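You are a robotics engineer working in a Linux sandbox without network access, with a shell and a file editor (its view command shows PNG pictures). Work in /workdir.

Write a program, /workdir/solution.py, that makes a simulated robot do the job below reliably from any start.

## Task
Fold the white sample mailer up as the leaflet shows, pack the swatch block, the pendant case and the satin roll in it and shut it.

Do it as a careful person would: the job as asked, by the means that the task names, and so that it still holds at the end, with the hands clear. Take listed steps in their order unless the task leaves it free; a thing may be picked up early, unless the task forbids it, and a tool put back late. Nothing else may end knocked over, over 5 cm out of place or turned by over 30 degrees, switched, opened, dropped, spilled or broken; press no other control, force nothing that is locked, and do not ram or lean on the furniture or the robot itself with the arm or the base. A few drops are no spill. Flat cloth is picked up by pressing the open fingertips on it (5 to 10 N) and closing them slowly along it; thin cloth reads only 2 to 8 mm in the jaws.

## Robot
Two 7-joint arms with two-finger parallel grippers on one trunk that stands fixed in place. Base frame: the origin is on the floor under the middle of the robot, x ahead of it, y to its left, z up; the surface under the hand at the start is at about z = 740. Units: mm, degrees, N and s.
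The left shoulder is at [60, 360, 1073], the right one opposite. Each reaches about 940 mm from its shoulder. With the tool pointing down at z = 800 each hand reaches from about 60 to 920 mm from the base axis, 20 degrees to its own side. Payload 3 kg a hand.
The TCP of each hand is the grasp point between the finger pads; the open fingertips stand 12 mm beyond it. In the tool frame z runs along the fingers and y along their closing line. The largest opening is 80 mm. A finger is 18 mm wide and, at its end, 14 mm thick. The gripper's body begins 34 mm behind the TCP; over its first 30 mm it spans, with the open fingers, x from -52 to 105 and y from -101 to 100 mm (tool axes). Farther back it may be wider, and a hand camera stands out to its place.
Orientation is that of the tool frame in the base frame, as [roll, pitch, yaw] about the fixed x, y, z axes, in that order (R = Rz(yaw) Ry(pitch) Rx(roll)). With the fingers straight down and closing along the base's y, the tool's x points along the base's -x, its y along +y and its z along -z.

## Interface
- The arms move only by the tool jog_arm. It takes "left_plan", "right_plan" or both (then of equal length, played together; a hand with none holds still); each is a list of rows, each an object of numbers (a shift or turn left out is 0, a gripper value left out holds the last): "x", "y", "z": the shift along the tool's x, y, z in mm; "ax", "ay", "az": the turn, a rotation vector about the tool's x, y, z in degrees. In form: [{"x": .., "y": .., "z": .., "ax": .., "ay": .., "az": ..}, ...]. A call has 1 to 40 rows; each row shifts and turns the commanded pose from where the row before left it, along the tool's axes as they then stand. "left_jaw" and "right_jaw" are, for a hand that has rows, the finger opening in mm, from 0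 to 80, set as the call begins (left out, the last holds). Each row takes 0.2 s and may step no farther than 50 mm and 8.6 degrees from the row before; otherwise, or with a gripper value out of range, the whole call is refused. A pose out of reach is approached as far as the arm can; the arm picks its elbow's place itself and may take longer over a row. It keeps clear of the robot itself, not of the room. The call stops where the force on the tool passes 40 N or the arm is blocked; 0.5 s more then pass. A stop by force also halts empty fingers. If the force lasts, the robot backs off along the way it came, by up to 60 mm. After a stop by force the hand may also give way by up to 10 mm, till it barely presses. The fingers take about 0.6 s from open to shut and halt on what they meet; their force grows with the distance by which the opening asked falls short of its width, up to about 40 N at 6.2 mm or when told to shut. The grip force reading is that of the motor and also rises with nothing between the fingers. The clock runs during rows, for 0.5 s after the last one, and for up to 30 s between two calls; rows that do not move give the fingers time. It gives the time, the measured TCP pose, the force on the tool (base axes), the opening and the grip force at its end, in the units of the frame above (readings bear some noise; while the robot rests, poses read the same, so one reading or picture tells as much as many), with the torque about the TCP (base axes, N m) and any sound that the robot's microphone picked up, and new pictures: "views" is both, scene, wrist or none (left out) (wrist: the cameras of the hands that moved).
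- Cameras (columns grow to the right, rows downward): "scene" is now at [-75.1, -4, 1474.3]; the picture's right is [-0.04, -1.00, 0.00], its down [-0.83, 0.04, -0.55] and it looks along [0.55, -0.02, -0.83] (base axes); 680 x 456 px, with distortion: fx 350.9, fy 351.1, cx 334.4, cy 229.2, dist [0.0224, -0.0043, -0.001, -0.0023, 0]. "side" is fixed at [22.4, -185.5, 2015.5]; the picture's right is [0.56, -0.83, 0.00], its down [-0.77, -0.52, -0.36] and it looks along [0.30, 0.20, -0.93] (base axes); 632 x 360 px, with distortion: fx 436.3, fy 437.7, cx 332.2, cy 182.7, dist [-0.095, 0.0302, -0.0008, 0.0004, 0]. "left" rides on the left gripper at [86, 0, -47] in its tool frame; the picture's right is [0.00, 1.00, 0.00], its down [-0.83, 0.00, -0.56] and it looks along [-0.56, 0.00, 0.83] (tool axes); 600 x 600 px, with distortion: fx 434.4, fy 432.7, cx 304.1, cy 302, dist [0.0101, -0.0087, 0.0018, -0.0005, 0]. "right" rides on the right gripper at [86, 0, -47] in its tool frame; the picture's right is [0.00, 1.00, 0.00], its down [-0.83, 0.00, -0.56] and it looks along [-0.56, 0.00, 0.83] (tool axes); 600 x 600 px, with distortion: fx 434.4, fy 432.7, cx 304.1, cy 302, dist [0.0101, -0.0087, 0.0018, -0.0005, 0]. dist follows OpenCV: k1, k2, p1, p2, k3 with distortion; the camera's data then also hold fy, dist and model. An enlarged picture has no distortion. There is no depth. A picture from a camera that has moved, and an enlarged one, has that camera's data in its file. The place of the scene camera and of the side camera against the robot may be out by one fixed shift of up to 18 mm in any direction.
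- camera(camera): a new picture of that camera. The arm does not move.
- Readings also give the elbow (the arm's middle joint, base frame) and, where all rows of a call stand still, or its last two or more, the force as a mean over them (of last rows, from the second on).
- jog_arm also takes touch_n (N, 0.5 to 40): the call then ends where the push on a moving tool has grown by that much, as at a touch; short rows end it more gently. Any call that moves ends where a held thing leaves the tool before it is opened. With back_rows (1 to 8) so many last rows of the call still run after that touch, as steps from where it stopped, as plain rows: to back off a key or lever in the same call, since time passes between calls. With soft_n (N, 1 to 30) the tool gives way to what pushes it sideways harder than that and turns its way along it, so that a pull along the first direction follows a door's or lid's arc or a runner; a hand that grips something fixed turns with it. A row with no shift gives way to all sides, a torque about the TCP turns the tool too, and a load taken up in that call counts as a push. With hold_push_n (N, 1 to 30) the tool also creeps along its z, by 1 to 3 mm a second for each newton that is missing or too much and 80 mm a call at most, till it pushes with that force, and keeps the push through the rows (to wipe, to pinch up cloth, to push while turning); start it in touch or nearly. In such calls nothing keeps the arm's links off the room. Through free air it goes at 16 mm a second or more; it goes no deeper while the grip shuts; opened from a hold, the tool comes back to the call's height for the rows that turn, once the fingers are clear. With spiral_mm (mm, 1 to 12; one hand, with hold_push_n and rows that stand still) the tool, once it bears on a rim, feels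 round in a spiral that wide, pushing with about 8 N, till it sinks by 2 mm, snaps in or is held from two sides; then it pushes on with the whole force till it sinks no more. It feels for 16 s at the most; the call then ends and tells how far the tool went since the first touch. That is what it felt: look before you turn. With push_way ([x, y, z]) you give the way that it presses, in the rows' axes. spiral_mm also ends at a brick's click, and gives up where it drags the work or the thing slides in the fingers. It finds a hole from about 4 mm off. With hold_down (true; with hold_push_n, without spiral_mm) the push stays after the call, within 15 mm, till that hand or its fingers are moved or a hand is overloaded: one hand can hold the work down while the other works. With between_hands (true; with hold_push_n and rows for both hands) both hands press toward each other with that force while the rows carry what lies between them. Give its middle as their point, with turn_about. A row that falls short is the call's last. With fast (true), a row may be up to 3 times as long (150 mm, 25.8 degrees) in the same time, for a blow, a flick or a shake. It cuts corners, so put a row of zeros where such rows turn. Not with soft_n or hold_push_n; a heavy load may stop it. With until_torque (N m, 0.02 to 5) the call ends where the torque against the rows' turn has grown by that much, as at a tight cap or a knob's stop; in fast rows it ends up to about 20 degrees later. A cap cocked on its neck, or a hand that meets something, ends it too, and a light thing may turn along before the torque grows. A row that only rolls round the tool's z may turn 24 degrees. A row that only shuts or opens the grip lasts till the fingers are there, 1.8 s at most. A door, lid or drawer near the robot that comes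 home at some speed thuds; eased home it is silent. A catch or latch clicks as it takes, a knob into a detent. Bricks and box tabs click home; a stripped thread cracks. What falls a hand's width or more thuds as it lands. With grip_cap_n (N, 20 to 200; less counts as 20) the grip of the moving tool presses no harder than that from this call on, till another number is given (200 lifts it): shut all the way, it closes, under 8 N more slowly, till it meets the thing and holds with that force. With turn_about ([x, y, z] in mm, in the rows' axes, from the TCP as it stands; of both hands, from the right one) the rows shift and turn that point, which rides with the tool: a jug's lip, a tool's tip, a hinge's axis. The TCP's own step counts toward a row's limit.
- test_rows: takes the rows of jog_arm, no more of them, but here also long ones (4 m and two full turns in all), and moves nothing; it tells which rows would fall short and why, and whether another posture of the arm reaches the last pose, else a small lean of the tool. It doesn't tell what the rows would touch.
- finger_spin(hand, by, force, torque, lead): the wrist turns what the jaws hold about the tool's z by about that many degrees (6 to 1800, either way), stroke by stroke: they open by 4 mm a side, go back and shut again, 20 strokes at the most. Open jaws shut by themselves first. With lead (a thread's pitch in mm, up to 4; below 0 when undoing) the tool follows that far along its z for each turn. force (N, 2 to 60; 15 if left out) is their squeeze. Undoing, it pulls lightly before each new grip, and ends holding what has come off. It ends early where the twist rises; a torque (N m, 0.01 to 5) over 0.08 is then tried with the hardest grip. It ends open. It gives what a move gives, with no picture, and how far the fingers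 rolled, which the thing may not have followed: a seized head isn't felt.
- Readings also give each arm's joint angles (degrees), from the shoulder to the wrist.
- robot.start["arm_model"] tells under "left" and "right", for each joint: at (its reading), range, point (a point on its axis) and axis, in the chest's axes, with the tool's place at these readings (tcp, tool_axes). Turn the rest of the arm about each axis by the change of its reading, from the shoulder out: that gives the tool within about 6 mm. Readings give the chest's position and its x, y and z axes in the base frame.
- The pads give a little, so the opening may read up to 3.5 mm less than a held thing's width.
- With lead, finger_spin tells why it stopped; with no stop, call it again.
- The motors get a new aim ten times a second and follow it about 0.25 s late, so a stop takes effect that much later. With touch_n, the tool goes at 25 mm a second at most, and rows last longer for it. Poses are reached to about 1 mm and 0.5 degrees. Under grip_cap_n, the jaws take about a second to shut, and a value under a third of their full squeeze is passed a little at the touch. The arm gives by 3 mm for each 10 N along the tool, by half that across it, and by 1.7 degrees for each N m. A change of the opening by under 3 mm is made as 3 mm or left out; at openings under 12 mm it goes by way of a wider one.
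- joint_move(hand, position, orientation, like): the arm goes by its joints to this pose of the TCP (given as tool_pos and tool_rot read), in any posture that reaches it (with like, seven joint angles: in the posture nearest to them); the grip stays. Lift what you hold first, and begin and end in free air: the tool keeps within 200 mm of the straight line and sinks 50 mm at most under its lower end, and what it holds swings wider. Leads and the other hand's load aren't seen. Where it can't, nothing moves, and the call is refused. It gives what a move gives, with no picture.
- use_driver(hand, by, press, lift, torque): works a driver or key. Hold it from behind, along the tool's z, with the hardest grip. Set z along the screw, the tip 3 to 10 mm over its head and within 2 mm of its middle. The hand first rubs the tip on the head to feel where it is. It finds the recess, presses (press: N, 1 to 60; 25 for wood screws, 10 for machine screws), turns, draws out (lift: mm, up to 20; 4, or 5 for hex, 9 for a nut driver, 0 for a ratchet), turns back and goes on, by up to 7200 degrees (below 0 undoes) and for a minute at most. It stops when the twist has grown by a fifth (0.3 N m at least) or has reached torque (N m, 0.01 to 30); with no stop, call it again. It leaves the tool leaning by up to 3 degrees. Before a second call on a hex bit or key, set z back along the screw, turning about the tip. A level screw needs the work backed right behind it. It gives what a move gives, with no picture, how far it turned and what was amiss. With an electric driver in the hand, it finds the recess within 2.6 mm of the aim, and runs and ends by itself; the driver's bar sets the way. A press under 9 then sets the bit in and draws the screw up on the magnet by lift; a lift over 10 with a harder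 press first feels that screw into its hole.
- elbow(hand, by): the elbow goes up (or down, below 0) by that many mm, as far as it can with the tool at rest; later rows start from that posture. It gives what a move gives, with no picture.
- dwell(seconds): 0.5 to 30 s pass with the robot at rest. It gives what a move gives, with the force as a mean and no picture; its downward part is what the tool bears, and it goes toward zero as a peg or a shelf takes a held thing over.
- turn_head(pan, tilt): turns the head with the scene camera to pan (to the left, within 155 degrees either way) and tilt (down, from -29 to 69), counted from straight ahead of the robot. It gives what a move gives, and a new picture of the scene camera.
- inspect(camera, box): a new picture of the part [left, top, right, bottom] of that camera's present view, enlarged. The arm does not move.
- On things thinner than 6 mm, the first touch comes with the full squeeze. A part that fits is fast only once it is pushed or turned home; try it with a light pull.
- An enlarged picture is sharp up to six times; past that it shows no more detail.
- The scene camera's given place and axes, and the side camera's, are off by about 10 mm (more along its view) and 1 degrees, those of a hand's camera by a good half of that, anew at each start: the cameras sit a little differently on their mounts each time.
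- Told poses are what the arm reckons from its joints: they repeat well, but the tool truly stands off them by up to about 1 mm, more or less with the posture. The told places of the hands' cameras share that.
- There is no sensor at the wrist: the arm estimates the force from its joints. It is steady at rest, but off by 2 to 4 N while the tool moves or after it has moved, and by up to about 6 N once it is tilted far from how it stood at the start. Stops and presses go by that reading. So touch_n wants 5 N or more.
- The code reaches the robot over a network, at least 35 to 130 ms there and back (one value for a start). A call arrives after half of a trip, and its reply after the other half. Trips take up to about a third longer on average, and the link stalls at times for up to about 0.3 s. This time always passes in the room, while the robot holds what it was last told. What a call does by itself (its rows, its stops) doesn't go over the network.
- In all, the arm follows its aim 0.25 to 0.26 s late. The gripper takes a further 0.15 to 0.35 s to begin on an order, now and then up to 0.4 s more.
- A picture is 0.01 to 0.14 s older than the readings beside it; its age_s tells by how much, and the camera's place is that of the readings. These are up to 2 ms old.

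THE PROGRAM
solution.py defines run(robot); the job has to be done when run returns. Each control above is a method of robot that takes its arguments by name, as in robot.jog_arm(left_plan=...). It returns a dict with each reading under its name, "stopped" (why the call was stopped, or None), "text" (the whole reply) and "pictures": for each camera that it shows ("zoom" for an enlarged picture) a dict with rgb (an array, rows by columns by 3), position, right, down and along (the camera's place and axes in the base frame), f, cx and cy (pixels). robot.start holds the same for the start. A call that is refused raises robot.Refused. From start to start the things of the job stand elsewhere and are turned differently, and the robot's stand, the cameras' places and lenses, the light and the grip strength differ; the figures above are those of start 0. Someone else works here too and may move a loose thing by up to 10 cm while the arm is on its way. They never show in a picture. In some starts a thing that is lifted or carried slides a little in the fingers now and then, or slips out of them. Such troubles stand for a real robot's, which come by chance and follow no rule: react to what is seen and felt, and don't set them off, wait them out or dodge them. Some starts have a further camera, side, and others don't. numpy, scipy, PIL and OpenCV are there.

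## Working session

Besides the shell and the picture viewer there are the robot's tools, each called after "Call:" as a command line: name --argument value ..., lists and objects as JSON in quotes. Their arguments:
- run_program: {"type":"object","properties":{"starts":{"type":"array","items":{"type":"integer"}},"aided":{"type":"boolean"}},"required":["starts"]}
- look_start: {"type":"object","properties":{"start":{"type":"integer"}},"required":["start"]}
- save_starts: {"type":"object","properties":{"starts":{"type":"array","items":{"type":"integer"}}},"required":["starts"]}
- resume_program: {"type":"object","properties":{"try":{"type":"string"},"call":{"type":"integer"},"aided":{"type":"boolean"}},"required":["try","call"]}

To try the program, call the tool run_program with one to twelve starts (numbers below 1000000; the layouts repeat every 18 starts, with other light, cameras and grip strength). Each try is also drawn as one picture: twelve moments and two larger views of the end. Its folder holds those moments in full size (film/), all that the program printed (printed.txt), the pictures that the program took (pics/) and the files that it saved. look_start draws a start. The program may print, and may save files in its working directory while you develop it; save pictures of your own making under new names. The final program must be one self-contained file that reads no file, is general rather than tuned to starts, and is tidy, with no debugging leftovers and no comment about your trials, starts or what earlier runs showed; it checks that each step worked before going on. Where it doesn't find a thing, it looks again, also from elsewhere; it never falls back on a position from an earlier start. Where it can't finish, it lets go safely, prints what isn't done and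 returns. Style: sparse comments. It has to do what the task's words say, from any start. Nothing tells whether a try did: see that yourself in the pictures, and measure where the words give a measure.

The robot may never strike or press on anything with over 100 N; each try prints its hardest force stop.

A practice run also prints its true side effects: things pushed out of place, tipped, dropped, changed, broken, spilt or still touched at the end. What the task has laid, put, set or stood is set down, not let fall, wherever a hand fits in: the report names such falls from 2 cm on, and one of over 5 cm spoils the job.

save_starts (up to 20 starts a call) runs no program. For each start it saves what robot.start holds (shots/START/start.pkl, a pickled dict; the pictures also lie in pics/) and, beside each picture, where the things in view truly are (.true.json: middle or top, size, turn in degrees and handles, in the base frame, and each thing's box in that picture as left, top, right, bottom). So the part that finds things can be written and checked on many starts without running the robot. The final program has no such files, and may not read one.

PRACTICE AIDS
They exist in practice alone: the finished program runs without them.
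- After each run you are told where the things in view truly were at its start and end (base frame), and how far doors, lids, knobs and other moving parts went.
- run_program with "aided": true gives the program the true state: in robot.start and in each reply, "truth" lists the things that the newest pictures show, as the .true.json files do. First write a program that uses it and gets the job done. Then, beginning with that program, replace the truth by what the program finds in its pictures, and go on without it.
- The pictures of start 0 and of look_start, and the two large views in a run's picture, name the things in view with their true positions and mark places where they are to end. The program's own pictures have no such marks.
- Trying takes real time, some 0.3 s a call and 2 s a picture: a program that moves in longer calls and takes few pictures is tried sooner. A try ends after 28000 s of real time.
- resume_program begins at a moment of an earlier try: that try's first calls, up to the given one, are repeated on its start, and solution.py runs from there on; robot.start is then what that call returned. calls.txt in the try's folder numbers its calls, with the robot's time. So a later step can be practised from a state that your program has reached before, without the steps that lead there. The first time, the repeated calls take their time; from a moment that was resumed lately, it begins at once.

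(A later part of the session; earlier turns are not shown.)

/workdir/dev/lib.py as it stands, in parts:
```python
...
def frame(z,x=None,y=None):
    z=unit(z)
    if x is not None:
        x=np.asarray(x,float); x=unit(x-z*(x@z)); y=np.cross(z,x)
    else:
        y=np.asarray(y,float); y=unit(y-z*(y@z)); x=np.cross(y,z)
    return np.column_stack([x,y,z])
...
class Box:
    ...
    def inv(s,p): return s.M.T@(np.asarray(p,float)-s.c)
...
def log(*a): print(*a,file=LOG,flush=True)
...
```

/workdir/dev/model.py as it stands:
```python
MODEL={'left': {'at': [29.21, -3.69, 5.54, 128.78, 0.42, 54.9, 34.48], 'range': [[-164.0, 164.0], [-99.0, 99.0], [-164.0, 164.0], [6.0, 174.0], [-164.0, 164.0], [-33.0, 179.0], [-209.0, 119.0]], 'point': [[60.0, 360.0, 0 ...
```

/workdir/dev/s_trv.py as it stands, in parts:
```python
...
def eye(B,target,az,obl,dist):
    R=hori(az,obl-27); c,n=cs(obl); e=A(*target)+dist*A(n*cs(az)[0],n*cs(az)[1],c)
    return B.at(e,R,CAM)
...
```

View /workdir/pics/a.png

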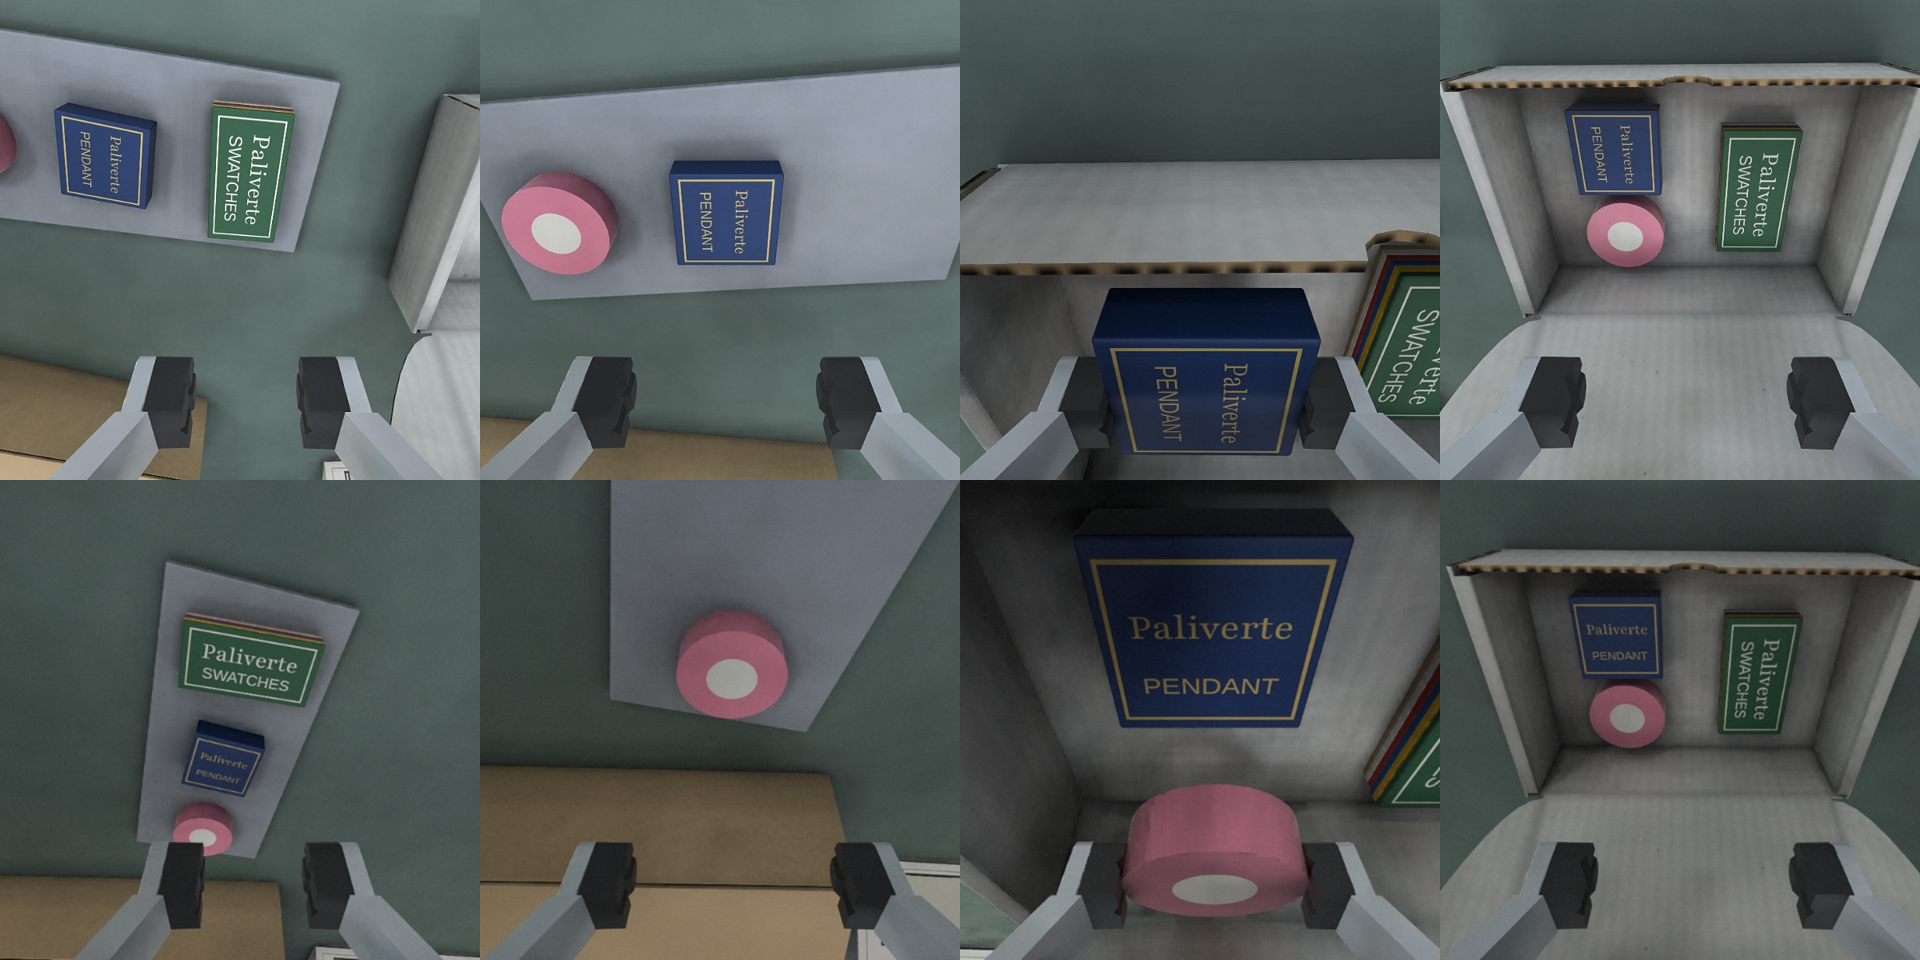

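```bash
mkdir -p /workdir/fin; cd /workdir/fin; cat > a_geom.py <<'E'
"""Folds the white sample mailer, packs the three samples in it and shuts it.

Lengths are in mm and angles in degrees. Most points are given in the mailer's frame:
u toward its right side, v toward its lid, w up from the table.
"""
import math
import re

import cv2
import numpy as np
from scipy.spatial.transform import Rotation

TABLE = 740.0
U, V, W = np.eye(3)
HANDS = ('left', 'right')
SIDE = {'left': -1, 'right': 1}


class Trouble(Exception):
    """A step did not go as planned."""


# ---------------------------------------------------------------- geometry

def vec(*values):
    return np.array(values, float)


def unit(v):
    v = np.asarray(v, float)
    return v / np.linalg.norm(v, axis=-1, keepdims=True)


def dot(a, b):
    return (a * b).sum(-1)


def cos(angle):
    return np.cos(np.radians(angle))


def sin(angle):
    return np.sin(np.radians(angle))


def wrap(angle, period=360):
    return (angle + period / 2) % period - period / 2


def turn(axis, angle):
    x, y, z = unit(axis)
    K = np.array([[0, -z, y], [z, 0, -x], [-y, x, 0]])
    a = math.radians(angle)
    return np.eye(3) + math.sin(a) * K + (1 - math.cos(a)) * K @ K


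def axes(z, x):
    z = unit(z)
    x = unit(x - z * (x @ z))
    return np.column_stack([x, np.cross(z, x), z])


def down(heading, lean_u=0, lean_v=0):
    """Fingers down with the camera toward the heading; the hand leans toward +u and +v."""
    R = axes(-W, vec(cos(heading), sin(heading), 0))
    lean = math.hypot(lean_u, lean_v)
    return turn((-lean_v, lean_u, 0), lean) @ R if lean > 1e-6 else R


def leaning(heading, lean):
    """Fingers down, the hand leaning toward its camera."""
    return down(heading, lean * cos(heading), lean * sin(heading))


def raised(pose, by):
    return pose[0] + by * W, pose[1]


class Frame:
    """A level frame on the table."""

    def __init__(self, centre, yaw):
        self.centre = vec(centre[0], centre[1], TABLE)
        self.yaw = yaw
        self.R = turn(W, yaw)

    def point(self, p):
        return self.centre + np.asarray(p, float) @ self.R.T

    def local(self, p):
        return (np.asarray(p, float) - self.centre) @ self.R

    def pose(self, p, R, tool_point=(0, 0, 0)):
        """The hand's pose that brings the tool point to p, with orientation R in this frame."""
        R = self.R @ R
        return self.point(p) - R @ np.asarray(tool_point, float), R


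# ---------------------------------------------------------------- the mailer's shape

def rectangle(u0, u1, v0, v1):
    return [(u0, v0), (u1, v0), (u1, v1), (u0, v1)]


def die_cut():
    """Name -> (parent, point on the crease, crease axis, outline) in the flat blank."""
    ear = [(104.7, 73.6), (167, 73.7), (171.3, 78), (171.3, 106), (146, 118.5), (104.7, 122)]
    wing = [(97.3, 257), (140.5, 241.5), (140.5, 185.5), (133, 168), (125, 153), (118, 141), (111, 133),
            (103, 128), (97.3, 127)]
    tuck = [(92, 263.5), (92, 298), (88.5, 306.5), (80, 310), (-80, 310), (-88.5, 306.5), (-92, 298), (-92, 263.5)]
    panels = {
        'base': (None, (0, 0), U, rectangle(-108, 108, -71.5, 71.5)),
        'front': ('base', (0, -71.5), -U, rectangle(-104.7, 104.7, -123.5, -71.5)),
        'back': ('base', (0, 71.5), U, rectangle(-104.7, 104.7, 71.5, 124.3)),
        'lid': ('back', (0, 124.3), U, rectangle(-97.3, 97.3, 124.3, 263.5)),
        'tuck': ('lid', (0, 263.5), U, tuck),
    }
    for side, s in SIDE.items():
        for name, parent, u, outline in (
                ('front ear', 'front', 104.7, np.multiply(ear, (1, -1))),
                ('back ear', 'back', 104.7, ear),
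                ('wing', 'lid', 97.3, wing),
                ('outer', 'base', 108, rectangle(108, 161, -72.7, 72.7)),
                ('roof', side + ' outer', 161, rectangle(161, 168, -70, 70)),
                ('inner', side + ' roof', 168, [(168, -69), (218, -66), (218, 66), (168, 69)])):
            panels[side + ' ' + name] = (parent, (s * u, 0), -s * V, np.multiply(outline, (s, 1)))
    return panels


PANELS = die_cut()
NAMES = list(PANELS)


def flat_map():
    """Which panel lies at each half millimetre of the flat blank."""
    image = np.full((1000, 1000), 255, np.uint8)
    for i, name in enumerate(NAMES):
        corners = (np.array(PANELS[name][3], float) + (250, 150)) * 2 * 8
        cv2.fillPoly(image, [corners.round().astype(np.int32)], i, shift=3)
    return image


FLAT_MAP = flat_map()


def panel_at(uv):
    cells = np.clip(np.nan_to_num((uv + (250, 150)) * 2 + .5), 0, 999).astype(int)
    return FLAT_MAP[cells[..., 1], cells[..., 0]]


def along_outline(outline, spacing, margin):
    """Points along a polygon, with their outward normals."""
    corners = np.array(outline, float)
    following = np.roll(corners, -1, 0)
    sense = np.sign((corners[:, 0] * following[:, 1] - corners[:, 1] * following[:, 0]).sum())
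    points, normals = [], []
    for a, b in zip(corners, following):
        length, d = np.linalg.norm(b - a), unit(b - a)
        if length > 2 * margin:
            for t in np.linspace(margin, length - margin, int(length / spacing) + 2):
                points.append(a + t * d)
                normals.append(sense * vec(d[1], -d[0]))
    return np.array(points), np.array(normals)


def edge_samples():
    """Points on the panels' edges: place, outward normal, panel, and whether cut or a slot's rim."""
    rows = []
    for i, name in enumerate(NAMES):
        joined = [j for j, other in enumerate(NAMES) if other == PANELS[name][0] or PANELS[other][0] == name]
        for (u, v), normal in zip(*along_outline(PANELS[name][3], 6, 3)):
            notch = name == 'front' and abs(u) < 14 and v < -120
            tab = abs(u) > 217 and 20 < abs(v) < 56
            if not notch and not tab:
                rows.append((u, v, *normal, i, panel_at(vec(u, v) + 2 * normal) not in joined, False))
    for s in (-1, 1):
        for v in (-48, -41, -34, -27, 27, 34, 41, 48):
            rows += [(s * 98.7, v, s, 0, 0, True, True), (s * 103.3, v, -s, 0, 0, True, True)]
    rows = np.array(rows, float)
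    flat = np.zeros((len(rows), 1))
    return (np.hstack([rows[:, :2], flat + 1.5]), np.hstack([rows[:, 2:4], flat]),
            rows[:, 4].astype(int), rows[:, 5] > 0, rows[:, 6] > 0)


EDGE_POINT, EDGE_NORMAL, EDGE_PANEL, EDGE_CUT, EDGE_SLOT = edge_samples()


class Mailer(Frame):
    """The mailer's place on the table and the angle of each crease."""

    def __init__(self, centre, yaw, folds=None):
        super().__init__(centre, yaw)
        self.folds = dict.fromkeys(NAMES, 0.0) | (folds or {})

    def moved(self, centre, yaw):
        return Mailer(centre, yaw, self.folds)

    def folded(self, folds):
        return Mailer(self.centre, self.yaw, self.folds | folds)

    def panels(self):
        """Rotation and shift that carry each panel from the flat blank into the base frame."""
        places = {None: (self.R, self.centre)}
        for name, (parent, crease, axis, _) in PANELS.items():
            R, t = places[parent]
            fold, crease = turn(axis, self.folds[name]), vec(*crease, 1.5)
            places[name] = R @ fold, R @ (crease - fold @ crease) + t
        return np.array([places[n][0] for n in NAMES]), np.array([places[n][1] for n in NAMES])

    def place(self, panel, points):
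        R, t = self.panels()
        return np.einsum('nij,nj->ni', R[panel], points) + t[panel]

    def first_hit(self, eye, points, own):
        """How far along the way from the eye to each point a panel other than its own is met."""
        rays, nearest = points - eye, np.full(len(points), np.inf)
        for i, (R, t) in enumerate(zip(*self.panels())):
            start, way = (eye - t) @ R, rays @ R
            part = (1.5 - start[2]) / np.where(np.abs(way[:, 2]) < 1e-9, 1e-9, way[:, 2])
            hit = (panel_at(start[:2] + part[:, None] * way[:, :2]) == i) & (own != i) & (part > 0)
            nearest = np.where(hit, np.minimum(nearest, part), nearest)
        return nearest


def carried_by(name):
    """Indices of a panel and of all that hang on it."""
    found = [name]
    for other in NAMES:
        if PANELS[other][0] in found:
            found.append(other)
    return [NAMES.index(n) for n in found]


E
cat > b_arm.py <<'E'
# ---------------------------------------------------------------- the arms' shape

def hand_boxes(gap):
    """Boxes that enclose a hand, as corners in the tool frame; the fingers come first."""
    spans = []
    for s in (1, -1):
        spans += [((-10, 10), (s * gap / 2, s * (gap / 2 + 16)), (-8, 12)),
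                  ((-11, 11), (s * gap / 2, s * (gap / 2 + 26)), (-35, -8))]
    spans += [((-28, 28), (-101, 101), (-110, -34)), ((74, 109), (-17, 17), (-83, -46)),
              ((28, 80), (-10, 10), (-90, -66)), ((-52, -28), (-20, 20), (-82, -43))]
    return [np.array([(x, y, z) for x in xs for y in ys for z in zs], float) for xs, ys, zs in spans]


class Arm:
    def __init__(self, hand, model, chest, chest_axes):
        chest, C = np.array(chest), np.array(chest_axes)
        self.hand = hand
        self.zero = np.radians(model['at'])
        self.limits = np.radians(model['range'])
        self.points = np.array(model['point']) @ C + chest
        self.axes = unit(np.array(model['axis']) @ C)
        self.tcp = np.array(model['tcp']) @ C + chest
        self.tool = Rotation.from_matrix((np.array(model['tool_axes']) @ C).T).as_matrix()
        self.shoulder = self.points[1]

    def forward(self, q):
        R, t, points, joint_axes = np.eye(3), np.zeros(3), [], []
        for point, axis, angle in zip(self.points, self.axes, np.degrees(q - self.zero)):
            points.append(R @ point + t)
            joint_axes.append(R @ axis)
            step = turn(axis, angle)
            R, t = R @ step, R @ (point - step @ point) + t
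        return R @ self.tcp + t, R @ self.tool, np.array(points), np.array(joint_axes)

    def solve(self, pose, q, rounds=40):
        """Joint angles near q for the pose, and by how much they miss it."""
        low, high = self.limits.T
        for k in range(rounds):
            p, R, points, joint_axes = self.forward(q)
            error = np.r_[(pose[0] - p) / 300, Rotation.from_matrix(pose[1] @ R.T).as_rotvec()]
            J = np.vstack([np.cross(joint_axes, p - points).T / 300, joint_axes.T])
            inverse = J.T @ np.linalg.inv(J @ J.T + 1e-4 * np.eye(6))
            step = inverse @ error
            if k < rounds - 6:
                comfort = -2 * ((2 * q - low - high) / (high - low)) ** 7
                comfort[2] -= q[2] / 2
                step += .15 * (np.eye(7) - inverse @ J) @ comfort
            size = np.abs(step).max()
            q = np.clip(q + step * min(1, .35 / max(size, 1e-9)), low, high)
            if size < 1e-3:
                break
        return q, 300 * np.linalg.norm(error[:3]) + 5 * np.degrees(np.linalg.norm(error[3:]))

    def posture(self, poses):
        """The best posture to begin these poses in, and the least room it leaves at the joints' ends."""
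        best = (-np.inf, None)
        for roll in (-45, 80, -170):
            q, first, room = np.radians([20, 10, 0, 125, 0, 50, roll]), None, np.inf
            for pose in poses:
                q, miss = self.solve(pose, q)
                first = q if first is None else first
                room = min(room, np.degrees(np.abs(q[:, None] - self.limits).min()) - miss)
                if room < best[0]:
                    break
            if room > best[0]:
                best = (room, first)
        return best

    def spheres(self, q):
        """Centres and radii of spheres that enclose the links."""
        p, R, points, joint_axes = self.forward(q)
        elbow, wrist = points[3], points[5]
        ahead = joint_axes[4] * np.sign(joint_axes[4] @ (wrist - elbow))
        aside = joint_axes[5] * SIDE[self.hand]
        links = [(points[0], points[2], 70), (points[2], elbow, 70), (elbow, wrist - 220 * ahead, 70),
                 (wrist - 200 * ahead + 60 * aside, wrist + 82 * aside, 45), (wrist, wrist + 82 * aside, 55),
                 (wrist, p - 207 * R[:, 2], 52), (p - 130 * R[:, 2], p - 245 * R[:, 2], 50)]
        return (np.vstack([np.linspace(a, b, 10) for a, b, _ in links]),
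                np.repeat([r for _, _, r in links], 10))


E
cat > c_see.py <<'E'
# ---------------------------------------------------------------- seeing

def read(image, pixels):
    """The image's values at these pixels; NaN outside it."""
    flat = np.nan_to_num(pixels, nan=-9).reshape(-1, 2).astype(np.float32)
    block = np.pad(flat, ((0, -len(flat) % 1024), (0, 0))).reshape(-1, 1024, 2)
    values = cv2.remap(image, block, None, cv2.INTER_LINEAR, borderValue=np.nan)
    return values.ravel()[:len(flat)].reshape(pixels.shape[:-1])


class View:
    """A picture with its camera. The correction shifts and turns the camera in its own axes."""

    def __init__(self, picture, correction=np.zeros(6)):
        self.told = np.array(picture['position'], float)
        self.told_axes = np.array([picture[k] for k in ('right', 'down', 'along')], float)
        self.focal = vec(picture['f'], picture.get('fy') or picture['f'])
        self.middle = vec(picture['cx'], picture['cy'])
        self.lens = np.array(picture['dist'] if picture.get('dist') is not None else np.zeros(5), float)
        self.rgb = cv2.GaussianBlur(np.asarray(picture['rgb'], np.float32), (0, 0), .7)
        self.hidden = np.zeros(self.rgb.shape[:2], np.uint8)
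        self.correct(correction)

    def correct(self, correction):
        self.eye = self.told + correction[:3] @ self.told_axes
        self.axes = Rotation.from_rotvec(correction[3:], degrees=True).as_matrix() @ self.told_axes

    def project(self, points):
        x, y, z = np.moveaxis((points - self.eye) @ self.axes.T, -1, 0)
        z = np.where(z > 5, z, np.nan)
        x, y = x / z, y / z
        k1, k2, p1, p2, k3 = self.lens
        r = np.minimum(x * x + y * y, 1.6)
        gain = 1 + r * (k1 + r * (k2 + r * k3))
        return np.stack([x * gain + 2 * p1 * x * y + p2 * (r + 2 * x * x),
                         y * gain + 2 * p2 * x * y + p1 * (r + 2 * y * y)], -1) * self.focal + self.middle

    def on_level(self, pixels, z):
        """Where the rays through these pixels meet the level z."""
        K = np.array([[self.focal[0], 0, self.middle[0]], [0, self.focal[1], self.middle[1]], [0, 0, 1]])
        flat = cv2.undistortPoints(np.array(pixels, float).reshape(-1, 1, 2), K, self.lens)[:, 0]
        rays = np.c_[flat, np.ones(len(flat))] @ self.axes
        return self.eye + rays * ((z - self.eye[2]) / np.minimum(rays[:, 2:], -1e-3))

    def hide_hull(self, points):
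        pixels = self.project(points)
        pixels = np.clip(pixels[np.isfinite(pixels).all(1)], -4000, 4000).astype(np.int32)
        if len(pixels) > 2:
            hull = cv2.convexHull(pixels)
            cv2.fillConvexPoly(self.hidden, hull, 1)
            cv2.polylines(self.hidden, [hull], True, 1, 9)

    def hide_spheres(self, centres, radii):
        for centre, radius in zip(centres, radii):
            R = axes(centre - self.eye, self.axes[0] + .3 * self.axes[1])
            ring = np.arange(0, 360, 30)[:, None]
            self.hide_hull(centre + radius * (cos(ring) * R[:, 0] + sin(ring) * R[:, 1]))

    def masked(self, image):
        return np.where(self.hidden > 0, np.nan, image).astype(np.float32)

    def channel(self, index):
        return self.masked(self.rgb[..., index])

    def not_table(self):
        """Near 0 on the green table and near 1 on white card, in light or shade."""
        red, green, blue = np.moveaxis(cv2.GaussianBlur(self.rgb, (0, 0), 1.2) + 4, -1, 0)
        tint = np.log(green / red)
        candidates = tint[(tint > .12) & (green > .85 * blue) & (self.hidden == 0)]
        table = np.median(candidates) if len(candidates) > 200 else .25
        return self.masked(np.clip((table - .05 - tint) / .13, 0, 1))


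def best_placement(view, image, inside, outside, frame, reach, step, turns):
    """The shift and turn of the frame that make the image brightest inside and darkest outside."""
    grid = np.arange(-reach, reach + step / 2, step)
    shifts = np.array([(x, y, 0) for x in grid for y in grid])
    points = frame.local(np.stack([inside, outside]))
    best = (-np.inf, None, None)
    for yaw in frame.yaw + np.asarray(turns):
        placed = Frame(frame.centre, yaw).point(points)
        values = read(image, view.project(placed + shifts[:, None, None]))
        scores = np.nan_to_num(values[:, 0] - values[:, 1]).mean(1)
        if scores.max() > best[0]:
            best = (scores.max(), frame.centre + shifts[scores.argmax()], yaw)
    return best


def find_edges(view, image, points, outward, window):
    """For each point: the picture's bright-to-dark step near it, its normal and its strength."""
    pixels = view.project(points)
    normals = unit(view.project(points + .5 * outward) - pixels)
    offsets = np.arange(-window - 1, window + 1.25, .5)
    lines = pixels[:, None] + offsets[:, None] * normals[:, None]
    sideways = (normals[:, ::-1] * (1, -1))[:, None]
    profile = sum(read(image, lines + k * sideways) for k in (-1.5, 0, 1.5)) / 3
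    seen = np.isfinite(profile).all(1)
    profile = np.nan_to_num(profile)
    fall, offsets = profile[:, :-2] - profile[:, 2:], offsets[1:-1]
    peaks = (fall[:, 1:-1] >= fall[:, :-2]) & (fall[:, 1:-1] > fall[:, 2:])
    merit = np.where(peaks, fall[:, 1:-1], 0) * np.exp(-.5 * (offsets[1:-1] / window) ** 2)
    k, rows = merit.argmax(1) + 1, np.arange(len(points))
    before, top, after = fall[rows, k - 1], fall[rows, k], fall[rows, k + 1]
    offset = offsets[k] + .25 * (before - after) / np.minimum(before - 2 * top + after, -1e-6)
    strength = np.clip((top / (profile[rows, k + 1] + 10) - .03) / .07, 0, 1) * (merit.max(1) > 0)
    strength = np.where(seen, strength, np.nan)
    return pixels + np.clip(offset, -window, window)[:, None] * normals, normals, strength


def settle(misses, start, spread, weights, values, scale):
    """A robust least-squares step for values that are expected within spread of start."""
    for _ in range(2):
        miss = misses(values)
        J = np.column_stack([(misses(values + .02 * d) - miss) / .02 for d in np.eye(len(values))])
        w = weights / (1 + (miss / scale) ** 2) ** 2
        prior = 1 / np.square(spread)
        values = values - np.linalg.solve(J.T @ (w[:, None] * J) + np.diag(prior),
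                                          J.T @ (w * miss) + prior * (values - start))
    return values


def visible_edges(view, mailer, panels=None):
    """Edge samples that should show as a step from white card to something darker."""
    index = np.arange(len(EDGE_PANEL)) if panels is None else np.flatnonzero(np.isin(EDGE_PANEL, panels))
    panel, flat = EDGE_PANEL[index], EDGE_POINT[index].copy()
    R = mailer.panels()[0][panel]
    to_eye = unit(view.eye - mailer.place(panel, flat))
    facing = dot(R[:, :, 2], to_eye)
    flat[:, 2] += 1.5 * np.sign(facing)
    points = mailer.place(panel, flat)
    normal = np.einsum('nij,nj->ni', R, EDGE_NORMAL[index])
    outward = unit(np.cross(np.cross(R[:, :, 2], normal), to_eye))
    outward *= np.sign(dot(outward, normal))[:, None]
    inner = mailer.first_hit(view.eye, points - 1.5 * outward, panel)
    outer = mailer.first_hit(view.eye, points + 3.5 * outward, panel)
    against_table = np.isinf(outer) & ~EDGE_SLOT[index] & (panel_at(flat[:, :2] + 3.5 * EDGE_NORMAL[index, :2]) != panel)
    dark_cut = EDGE_CUT[index] & (dot(normal, to_eye) > .55) & (outer > 1.02)
    slot = EDGE_SLOT[index] & (outer > .995)
    keep = (np.abs(facing) > .12) & (inner > .995) & (against_table | dark_cut | slot)
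    return panel[keep], flat[keep], points[keep], outward[keep], against_table[keep]


def match_edges(view, mailer, window):
    panel, flat, points, outward, _ = visible_edges(view, mailer)
    found, normals, strength = find_edges(view, view.channel(0), points, outward, window)
    keep = np.nan_to_num(strength) > 0
    panel, flat, found, normals = panel[keep], flat[keep], found[keep], normals[keep]
    return (lambda m: dot(view.project(m.place(panel, flat)) - found, normals)), strength[keep]


def support(view, mailer, panels=None, window=2.0):
    """How many of the edge samples in view the picture bears out, and how many are in view."""
    _, _, points, outward, _ = visible_edges(view, mailer, panels)
    if not len(points):
        return 0.0, 0
    found, normals, strength = find_edges(view, view.channel(0), points, outward, window)
    off = np.abs(dot(found - view.project(points), normals))
    return np.nansum(strength * (1 - .5 * (off / window) ** 2)), int(np.isfinite(strength).sum())


def search_mailer(view, mailer, reach, step, turns):
    _, _, points, outward, against_table = visible_edges(view, mailer)
    points, outward = points[against_table], outward[against_table]
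    every = max(1, len(points) // 120)
    points, outward = points[::every], outward[::every] * max(4, .8 * step)
    score, centre, yaw = best_placement(view, view.not_table(), points - outward, points + outward,
                                        mailer, reach, step, turns)
    return mailer.moved(centre, yaw), score


def scan_fold(view, mailer, name, low, high):
    panels = carried_by(name)
    angles = np.arange(low, high + .1, 1.0 if len(panels) > 3 else 2.5)
    scores = []
    for angle in angles:
        good, count = support(view, mailer.folded({name: angle}), panels, 3.0)
        scores.append(good - .35 * count - .02 * abs(angle - mailer.folds[name]))
    return mailer.folded({name: angles[np.argmax(scores)]})


def refine_mailer(view, mailer, free, windows=(6, 4, 2.5, 2)):
    def build(values):
        return Mailer(values[:2], values[2], mailer.folds | dict(zip(free, values[3:])))

    start = values = vec(*mailer.centre[:2], mailer.yaw, *[mailer.folds[name] for name in free])
    for window in windows:
        misses, weights = match_edges(view, build(values), window)
        if len(weights) < 15:
            break
        values = settle(lambda v: misses(build(v)), start, [10, 10, 4] + [2] * len(free), weights, values, window / 2)
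    return build(values)


def calibrate(views, blank):
    """Fits the flat blank's place and both hand cameras' mounting errors to (hand, view) pairs."""
    def apply(values):
        for hand, view in views:
            view.correct(values[3:9] if hand == 'left' else values[9:])
        return blank.moved(values[:2], values[2])

    def misses(values):
        mailer = apply(values)
        return np.concatenate([miss(mailer) for miss, _ in matches])

    start = values = vec(*blank.centre[:2], blank.yaw, *np.zeros(12))
    spread = [20, 20, 5] + 2 * [4, 4, 4, .5, .5, .5]
    for window in (14, 10, 6, 4, 2.5, 2):
        matches = [match_edges(view, apply(values), window) for _, view in views]
        values = settle(misses, start, spread, np.concatenate([w for _, w in matches]), values, window / 2)
    return apply(values), {'left': values[3:9], 'right': values[9:]}


E
cat > tv.py <<'E'
import pickle,glob,sys,time,os
for f in ('a_geom','b_arm','c_see'): exec(open(f'/workdir/fin/{f}.py').read())
np.set_printoptions(precision=2,suppress=True,linewidth=200)
S0=pickle.load(open('/workdir/shots/0/start.pkl','rb'))
ARMS={h:Arm(h,S0['arm_model'][h],S0['chest position'],S0['chest axes']) for h in HANDS}
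TN={'front':'front wall','back':'back wall','lid':'lid','tuck':'tuck flap'}
for s in HANDS: TN.update({s+' front ear':s+' front ear',s+' back ear':s+' back ear',s+' wing':s+' lid wing',s+' outer':s+' outer wall',s+' roof':s+' wall top',s+' inner':s+' inner wall'})
def mkview(pic,last,cam,corr=np.zeros(6)):
    v=View(pic,corr)
    for h in HANDS:
        p=np.array(last[h+'_tool_pos']); R=Rotation.from_euler('xyz',last[h+'_tool_rot'],degrees=True).as_matrix()
        B=hand_boxes(last[h+'_finger_gap'])
        for c in (B[:4] if h==cam else B): v.hide_hull(p+c@R.T)
        if h!=cam: v.hide_spheres(*ARMS[h].spheres(np.radians(last[h+'_joint angles'])))
    return v
def load(f,corr=None):
    d=pickle.load(open(f,'rb')); d['view']=mkview(d['pic'],d['last'],d['hand'],corr[d['hand']] if corr else np.zeros(6))
    m=d['truth']['m']; d['true']=Mailer(m['centre'],m['yaw'],{k:d['truth']['m '+n]['now'] for k,n in TN.items() if 'm '+n in d['truth']})
    d['fresh']=[k for k,n in TN.items() if 'm '+n in d['truth'] and d['truth']['m '+n]['time']>=d['last']['time']-.5]
    return d
def draw(v,m,z=1):
    im=v.rgb.copy(); im[v.hidden>0]*=.6; im=cv2.resize(im,None,fx=z,fy=z,interpolation=cv2.INTER_CUBIC).clip(0,255).astype(np.uint8)
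    _,_,P,O,_=visible_edges(v,m); f,n,s=find_edges(v,v.channel(0),P,O,2)
    for p,k in zip(v.project(P),s):
        if np.isfinite(k): cv2.circle(im,tuple(int(x) for x in (p+.5)*z*8-4),10,(0,255,0) if k>.5 else (255,160,0) if k>0 else (255,0,0),-1,cv2.LINE_AA,3)
    return im
def show(ims,c=3):
    from PIL import Image
    h,w=ims[0].shape[:2]; o=Image.new('RGB',(w*min(c,len(ims)),h*((len(ims)+c-1)//c)))
    for i,m in enumerate(ims): o.paste(Image.fromarray(m),(i%c*w,i//c*h))
    o.save('/workdir/pics/a.png')
def cal(run,verbose=True):
    D=[load(f) for f in sorted(glob.glob(run+'/*_cal.pkl'))]; T=D[0]['true']; t=time.time()
    m=T.moved(T.centre+(12,-9,0),T.yaw+3)
    m,sc=search_mailer(D[0]['view'],m,40,5,range(-8,9,2)); m=refine_mailer(D[0]['view'],m,[])
    e0=np.r_[T.local(m.centre)[:2],m.yaw-T.yaw]
    m,corr=calibrate([(d['hand'],d['view']) for d in D],m)
    if verbose: print(run[-12:],'%.2f'%sc,e0,np.r_[T.local(m.centre)[:2],m.yaw-T.yaw],corr['left'],corr['right'],[('%.2f'%(lambda g,n:g/n)(*support(d['view'],m))) for d in D],'%.1fs'%(time.time()-t))
    return m,corr,D
E
cat > t1.py <<'E'
exec(open('tv.py').read())
for run in sorted(glob.glob('/workdir/runs/076_*')): m,corr,D=cal(run)
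show([draw(d['view'],m) for d in D])
E
python3 t1.py
```

```text
s/076_start0 0.44 [-3.99  4.91 -0.05] [-0.35 -0.29  0.  ] [-2.21 -2.05  4.05  0.06 -0.13  0.01] [ -0.05  -0.93 -10.47  -0.36  -0.15  -0.02] ['0.93', '0.93', '0.94', '0.95', '0.95'] 0.6s
/076_start15 0.33 [-9.47  6.19 -0.29] [ 0.53 -1.4   0.12] [ 0.68 -1.4   1.59 -0.47 -0.27 -0.43] [ 2.81 -5.4   9.87 -0.17 -0.12 -0.11] ['0.67', '0.92', '0.95', '0.94', '0.94'] 0.6s
/076_start17 0.60 [-4.14  2.18  0.01] [-0.31 -0.23 -1.07] [-3.09  5.43  5.32 -0.04 -0.13 -0.49] [ 3.41 -0.27 -1.48 -0.19  1.15 -0.67] ['0.96', '0.96', '0.96', '0.94', '0.94'] 0.6s
s/076_start2 0.56 [-3.86  0.83  0.66] [0.85 0.04 0.46] [ 0.48 -1.37  7.26 -0.34  0.04  0.35] [ 3.03  1.74  5.17 -0.53  0.4  -0.24] ['0.93', '0.91', '0.94', '0.92', '0.93'] 0.6s
s/076_start4 0.61 [-5.1  -0.36  0.93] [-1.21  1.46  0.3 ] [ 0.07 -7.61 -9.65  0.19 -0.54  0.24] [-0.88 -3.39 -3.09  0.05  0.4  -0.49] ['0.95', '0.96', '0.95', '0.95', '0.95'] 0.6s
s/076_start9 0.57 [-6.49  1.01  0.14] [-1.57 -0.04  0.18] [-2.3  -3.61  7.97  0.08  0.1   0.03] [-2.3  -1.53 -6.65 -0.13  0.03 -0.09] ['0.94', '0.93', '0.93', '0.94', '0.95'] 0.6s
```

View /workdir/pics/a.png

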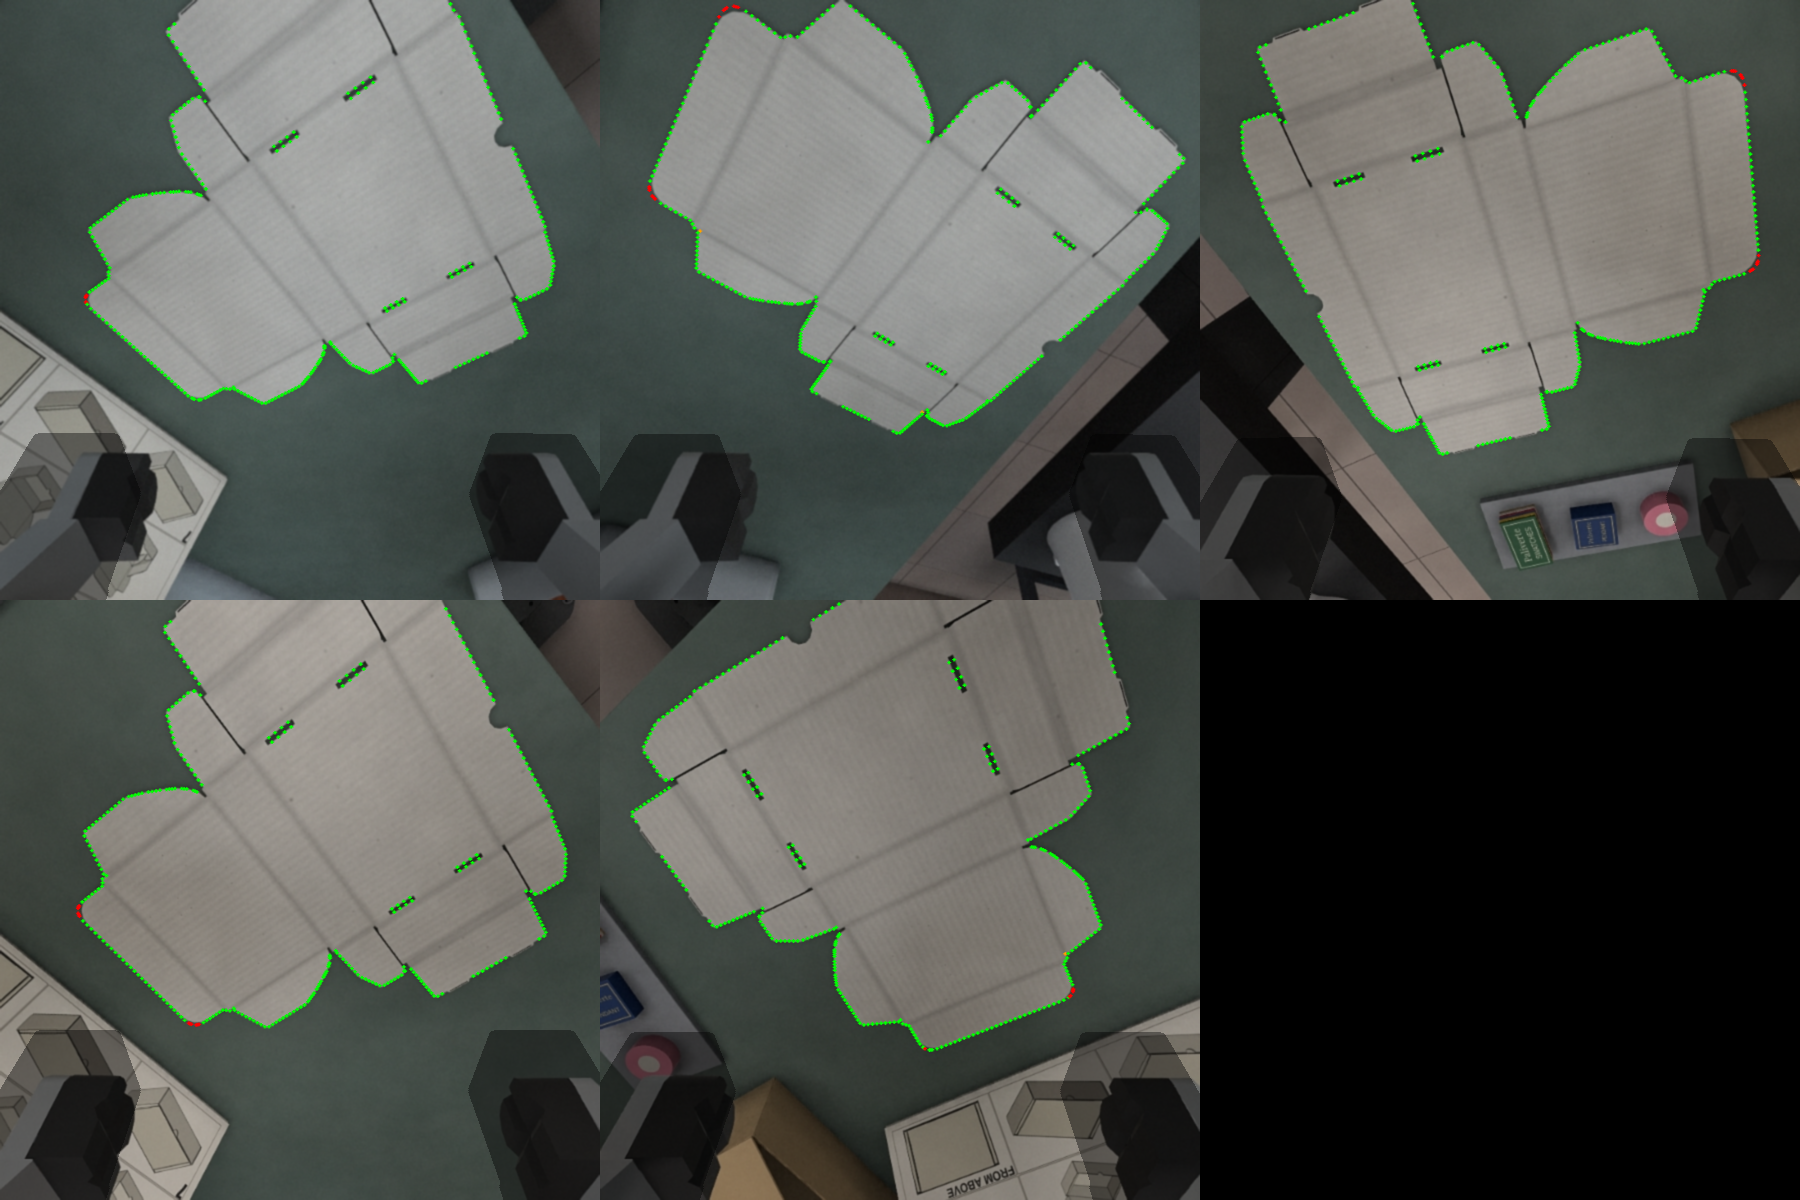

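```bash
cd /workdir/fin; cat > t2.py <<'E'
exec(open('tv.py').read())
acc={}
for run in sorted(glob.glob('/workdir/runs/076_*')):
    m,corr,D=cal(run,False)
    for d in D:
        v=d['view']; c=corr[d['hand']].copy(); c0=c.copy()
        for w in (2,2):
            miss,wt=match_edges(v,m,w)
            def f(x): v.correct(x); return miss(m)
            c=settle(f,c0,[9]*3+[2]*3,wt,c,1.); v.correct(c)
        r=f(c); print(run[-7:],d['hand'][0],c-c0,'mad %.2f'%np.median(abs(r)), 'ang',np.degrees(np.arccos(-v.axes[2,2])).round(),v.eye.round())
        pn,fl,P,O,_=visible_edges(v,m); F,N,S=find_edges(v,v.channel(0),P,O,6)
        ok=np.nan_to_num(S)>.8; X=m.local(v.on_level(F[ok],743))
        for p,a,b in zip(pn[ok],fl[ok],X):
            i=np.argmin(np.linalg.norm(EDGE_POINT[:,:2]-a[:2],axis=1)+99*(EDGE_PANEL!=p)); acc.setdefault((NAMES[p].split(' ',1)[-1],round(abs(a[0]),1),round(a[1],1)),[]).append((b-a)@EDGE_NORMAL[i])
last=None
for k in sorted(acc,key=lambda k:(k[0],k[2],k[1])):
    if k[0]!=last: print('\n',k[0],end=': '); last=k[0]
    if len(acc[k])>5 and abs(np.median(acc[k]))>.45: print(f'({k[1]:.0f},{k[2]:.0f}){np.median(acc[k]):+.1f}',end=' ')
E
python3 t2.py
```

```text
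_start0 r [ 0.52 -0.71  0.    0.02  0.11  0.03] mad 0.19 ang 32.0 [ 335.  -32. 1138.]
_start0 r [ 1.28  0.57  0.02 -0.02  0.1   0.05] mad 0.18 ang 32.0 [ 551.  -36. 1138.]
_start0 l [-0.34  0.16 -0.5  -0.06 -0.03 -0.  ] mad 0.21 ang 22.0 [ 501.  217. 1152.]
_start0 l [ 0.99  0.13 -0.07 -0.    0.12  0.04] mad 0.19 ang 22.0 [ 359.   50. 1152.]
_start0 l [ 0.21  0.2   0.14 -0.01  0.   -0.01] mad 0.18 ang 22.0 [ 360.  192. 1152.]
start15 r [-0.3  -1.88 -1.18  0.09  0.16  0.17] mad 0.17 ang 32.0 [ 299. -116. 1119.]
start15 r [-0.04  1.27 -0.08 -0.14 -0.06  0.01] mad 0.18 ang 32.0 [ 507. -114. 1120.]
start15 l [ 0.32  2.17  0.29 -0.29  0.07  0.02] mad 0.19 ang 21.0 [ 476.  115. 1155.]
start15 l [ 1.56 -1.11 -0.19  0.14  0.15  0.06] mad 0.17 ang 22.0 [ 304.  -18. 1154.]
start15 l [-0.5  -0.12  0.03  0.03 -0.05 -0.08] mad 0.18 ang 22.0 [ 334.  121. 1154.]
start17 r [-0.97 -0.19  0.39  0.01 -0.09 -0.05] mad 0.17 ang 32.0 [ 480.  174. 1131.]
start17 r [ 0.64  0.27 -0.18 -0.02  0.06  0.01] mad 0.15 ang 42.0 [ 635.   83. 1076.]
start17 l [-0.22  1.3   0.12 -0.17 -0.03  0.01] mad 0.18 ang 22.0 [ 596.  419. 1154.]
start17 l [ 1.26 -1.03 -0.23  0.15  0.14  0.03] mad 0.17 ang 22.0 [ 558.  217. 1154.]
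start17 l [-0.91  0.09 -0.08 -0.02 -0.09 -0.03] mad 0.16 ang 22.0 [ 493.  333. 1154.]
_start2 r [-0.31  0.58  0.12 -0.12  0.02 -0.01] mad 0.19 ang 31.0 [ 407.   32. 1127.]
_start2 r [-1.34  1.03  0.2  -0.05 -0.21 -0.08] mad 0.22 ang 32.0 [ 611.   36. 1126.]
_start2 l [-1.83  0.28 -0.03 -0.04 -0.22 -0.03] mad 0.16 ang 22.0 [ 524.  286. 1149.]
_start2 l [ 2.13  1.39  0.35 -0.12  0.27  0.04] mad 0.18 ang 22.0 [ 450.   86. 1150.]
_start2 l [ 0.76 -1.2  -0.16  0.11  0.08 -0.02] mad 0.18 ang 22.0 [ 402.  216. 1149.]
_start4 r [ 0.53 -0.13  0.38  0.03  0.08  0.02] mad 0.17 ang 32.0 [ 466.   -3. 1130.]
_start4 r [-0.7  -0.22 -0.26  0.01 -0.09 -0.04] mad 0.21 ang 33.0 [ 680.  -25. 1131.]
_start4 l [-1.21  0.45 -0.   -0.04 -0.12 -0.03] mad 0.17 ang 22.0 [ 614.  258. 1162.]
_start4 l [ 0.5   0.07 -0.01 -0.    0.06 -0.  ] mad 0.15 ang 22.0 [ 519.   37. 1162.]
_start4 l [-0.13 -1.05  0.07  0.1  -0.04  0.01] mad 0.16 ang 23.0 [ 475.  187. 1162.]
_start9 r [ 1.29 -1.71  0.23  0.17  0.1   0.02] mad 0.15 ang 32.0 [ 413. -100. 1134.]
_start9 r [-0.46  0.02  0.14  0.02  0.   -0.05] mad 0.21 ang 32.0 [ 627. -133. 1135.]
_start9 l [-0.89  1.66 -0.15 -0.19 -0.14 -0.07] mad 0.18 ang 22.0 [ 593.  133. 1148.]
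_start9 l [ 1.22 -0.58 -0.23  0.07  0.15  0.08] mad 0.14 ang 22.0 [ 464.  -42. 1148.]
_start9 l [-0.86 -1.15  0.03  0.12 -0.07  0.  ] mad 0.16 ang 22.0 [ 454.  101. 1148.]

 back: (102,124)+0.7 
 back ear: (164,74)-0.7 (165,109)+0.5 (161,111)+0.5 (157,113)+0.6 (153,115)+0.7 (149,117)+0.9 (143,119)+0.7 (138,119)+0.6 (133,120)+0.6 (128,120)+0.5 
 base: 
 front: 
 front ear: 
 inner: (171,-69)-0.8 (176,-68)-0.8 (181,-68)-0.8 (186,-68)-0.8 (191,-68)-0.7 (195,-67)-0.7 (200,-67)-0.7 (205,-67)-0.7 (210,-66)-0.7 (215,-66)-0.8 
 lid: (97,255)+0.8 
 outer: 
 roof: (164,70)-1.1 (164,70)-1.2 (165,70)-1.1 
 tuck: (92,295)-1.2 (91,301)-2.7 (90,302)-2.9 (90,304)-3.3 (86,308)-3.5 (84,308)-3.2 (83,309)-2.8 (77,310)-1.4 
 wing: (122,148)+0.5 (124,150)+0.6 (126,156)+0.7 (128,159)+0.5 (130,162)+0.5 
```

```bash
cd /workdir/fin; sed -i 's/    tuck = \[.*/    tuck = [(92, 263.5), (92, 290), (89.5, 300), (82, 307.5), (72, 310)]\n    tuck += [(-u, v) for u, v in tuck[::-1]]/; s/(168, -69), (218, -66), (218, 66), (168, 69)/(168, -68.6), (218, -65.6), (218, 65.6), (168, 68.6)/; s/rectangle(161, 168, -70, 70)/rectangle(161, 168, -69, 69)/' a_geom.py; cat > t3.py <<'E'
exec(open('tv.py').read())
CAM=vec(86,0,-47); CAX=np.array([[0,1,0],[-.83,0,-.56],[-.56,0,.83]])
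def eye(B,target,az,obl,dist): return B.pose(vec(*target)+dist*vec(sin(obl)*cos(az),sin(obl)*sin(az),cos(obl)),leaning(az,obl-27),CAM)
def sim(sets):
    B=Mailer((420,150),-90); Js=[];Es=[]
    for h,t,az,obl,d in sets:
        p,R=eye(B,t,az,obl,d); ax=CAX@R.T
        v=View(dict(position=p+R@CAM,right=ax[0],down=ax[1],along=ax[2],f=434,cx=300,cy=300,rgb=np.zeros((600,600,3))))
        pn,fl,P,O,_=visible_edges(v,B); px=v.project(P); ok=(px>0).all(1)&(px[:,0]<600)&(px[:,1]<430); pn,fl,P,O,px=pn[ok],fl[ok],P[ok],O[ok],px[ok]
        n=unit(v.project(P+O)-px); J=np.zeros((len(P),15)); o=3 if h=='l' else 9
        for i in range(3):
            e=np.eye(3)[i]*.01; J[:,i]=dot(v.project(B.moved(B.centre+e*(1,1,0),B.yaw+e[2]).place(pn,fl))-px,n)/.01
        for i in range(6):
            v.correct(np.eye(6)[i]*.01); J[:,o+i]=dot(v.project(P)-px,n)/.01
        Js.append(J); Es.append(J[:,o:o+6]*([.5]*3+[.07]*3))
    H=sum(J.T@J for J in Js)+np.diag(1/np.square([20,20,5]+2*[4,4,4,.5,.5,.5])); Hi=np.linalg.inv(H)
    C=Hi@(sum(J.T@E@E.T@J+.1*J.T@J for J,E in zip(Js,Es))+np.diag(1/np.square([20,20,5]+2*[4,4,4,.5,.5,.5])))@Hi
    print(np.sqrt(np.diag(C)),[len(J) for J in Js])
T=(0,80,0)
sim([('r',T,-30,25,430),('r',T,40,25,430),('l',T,-240,15,430),('l',T,-80,15,430),('l',T,-160,15,430)])
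sim([('r',(60,0,0),-30,30,430),('r',(0,160,0),40,12,430),('l',(0,0,0),-240,12,430),('l',(0,160,0),-80,12,430),('l',(-60,80,0),-160,32,430)])
sim([('r',(80,-20,0),-30,25,400),('r',(0,200,0),40,15,400),('l',(0,200,0),-240,15,400),('l',(0,-20,0),-80,15,400),('l',(-100,50,0),-160,25,400)])
sim([('r',(100,20,0),-30,20,400),('r',(0,200,0),40,20,400),('l',(0,200,0),-240,20,400),('l',(-100,0,0),-110,20,400)])
sim([('r',(100,20,0),-30,20,400),('r',(0,200,0),40,20,400),('l',(0,200,0),-240,20,400),('l',(-100,0,0),-110,20,400),('l',T,-160,15,430)])
E
python3 t3.py
```

```text
[0.44 0.64 0.34 0.84 0.53 0.32 0.07 0.14 0.31 1.2  0.57 0.41 0.07 0.19 0.29] [332, 351, 302, 318, 337]
[0.56 0.72 0.43 1.19 0.69 0.37 0.09 0.24 0.37 2.14 1.   0.47 0.11 0.22 0.38] [370, 293, 294, 277, 380]
[0.42 0.64 0.37 1.52 0.63 0.33 0.08 0.17 0.34 1.62 1.12 0.5  0.13 0.17 0.34] [264, 236, 258, 271, 280]
[0.57 0.93 0.68 2.75 0.99 0.54 0.1  0.31 0.6  2.93 0.97 0.5  0.09 0.3  0.62] [252, 246, 274, 249]
[0.47 0.63 0.37 1.31 1.36 0.38 0.17 0.16 0.34 1.62 0.86 0.45 0.1  0.17 0.34] [252, 246, 274, 249, 337]
```

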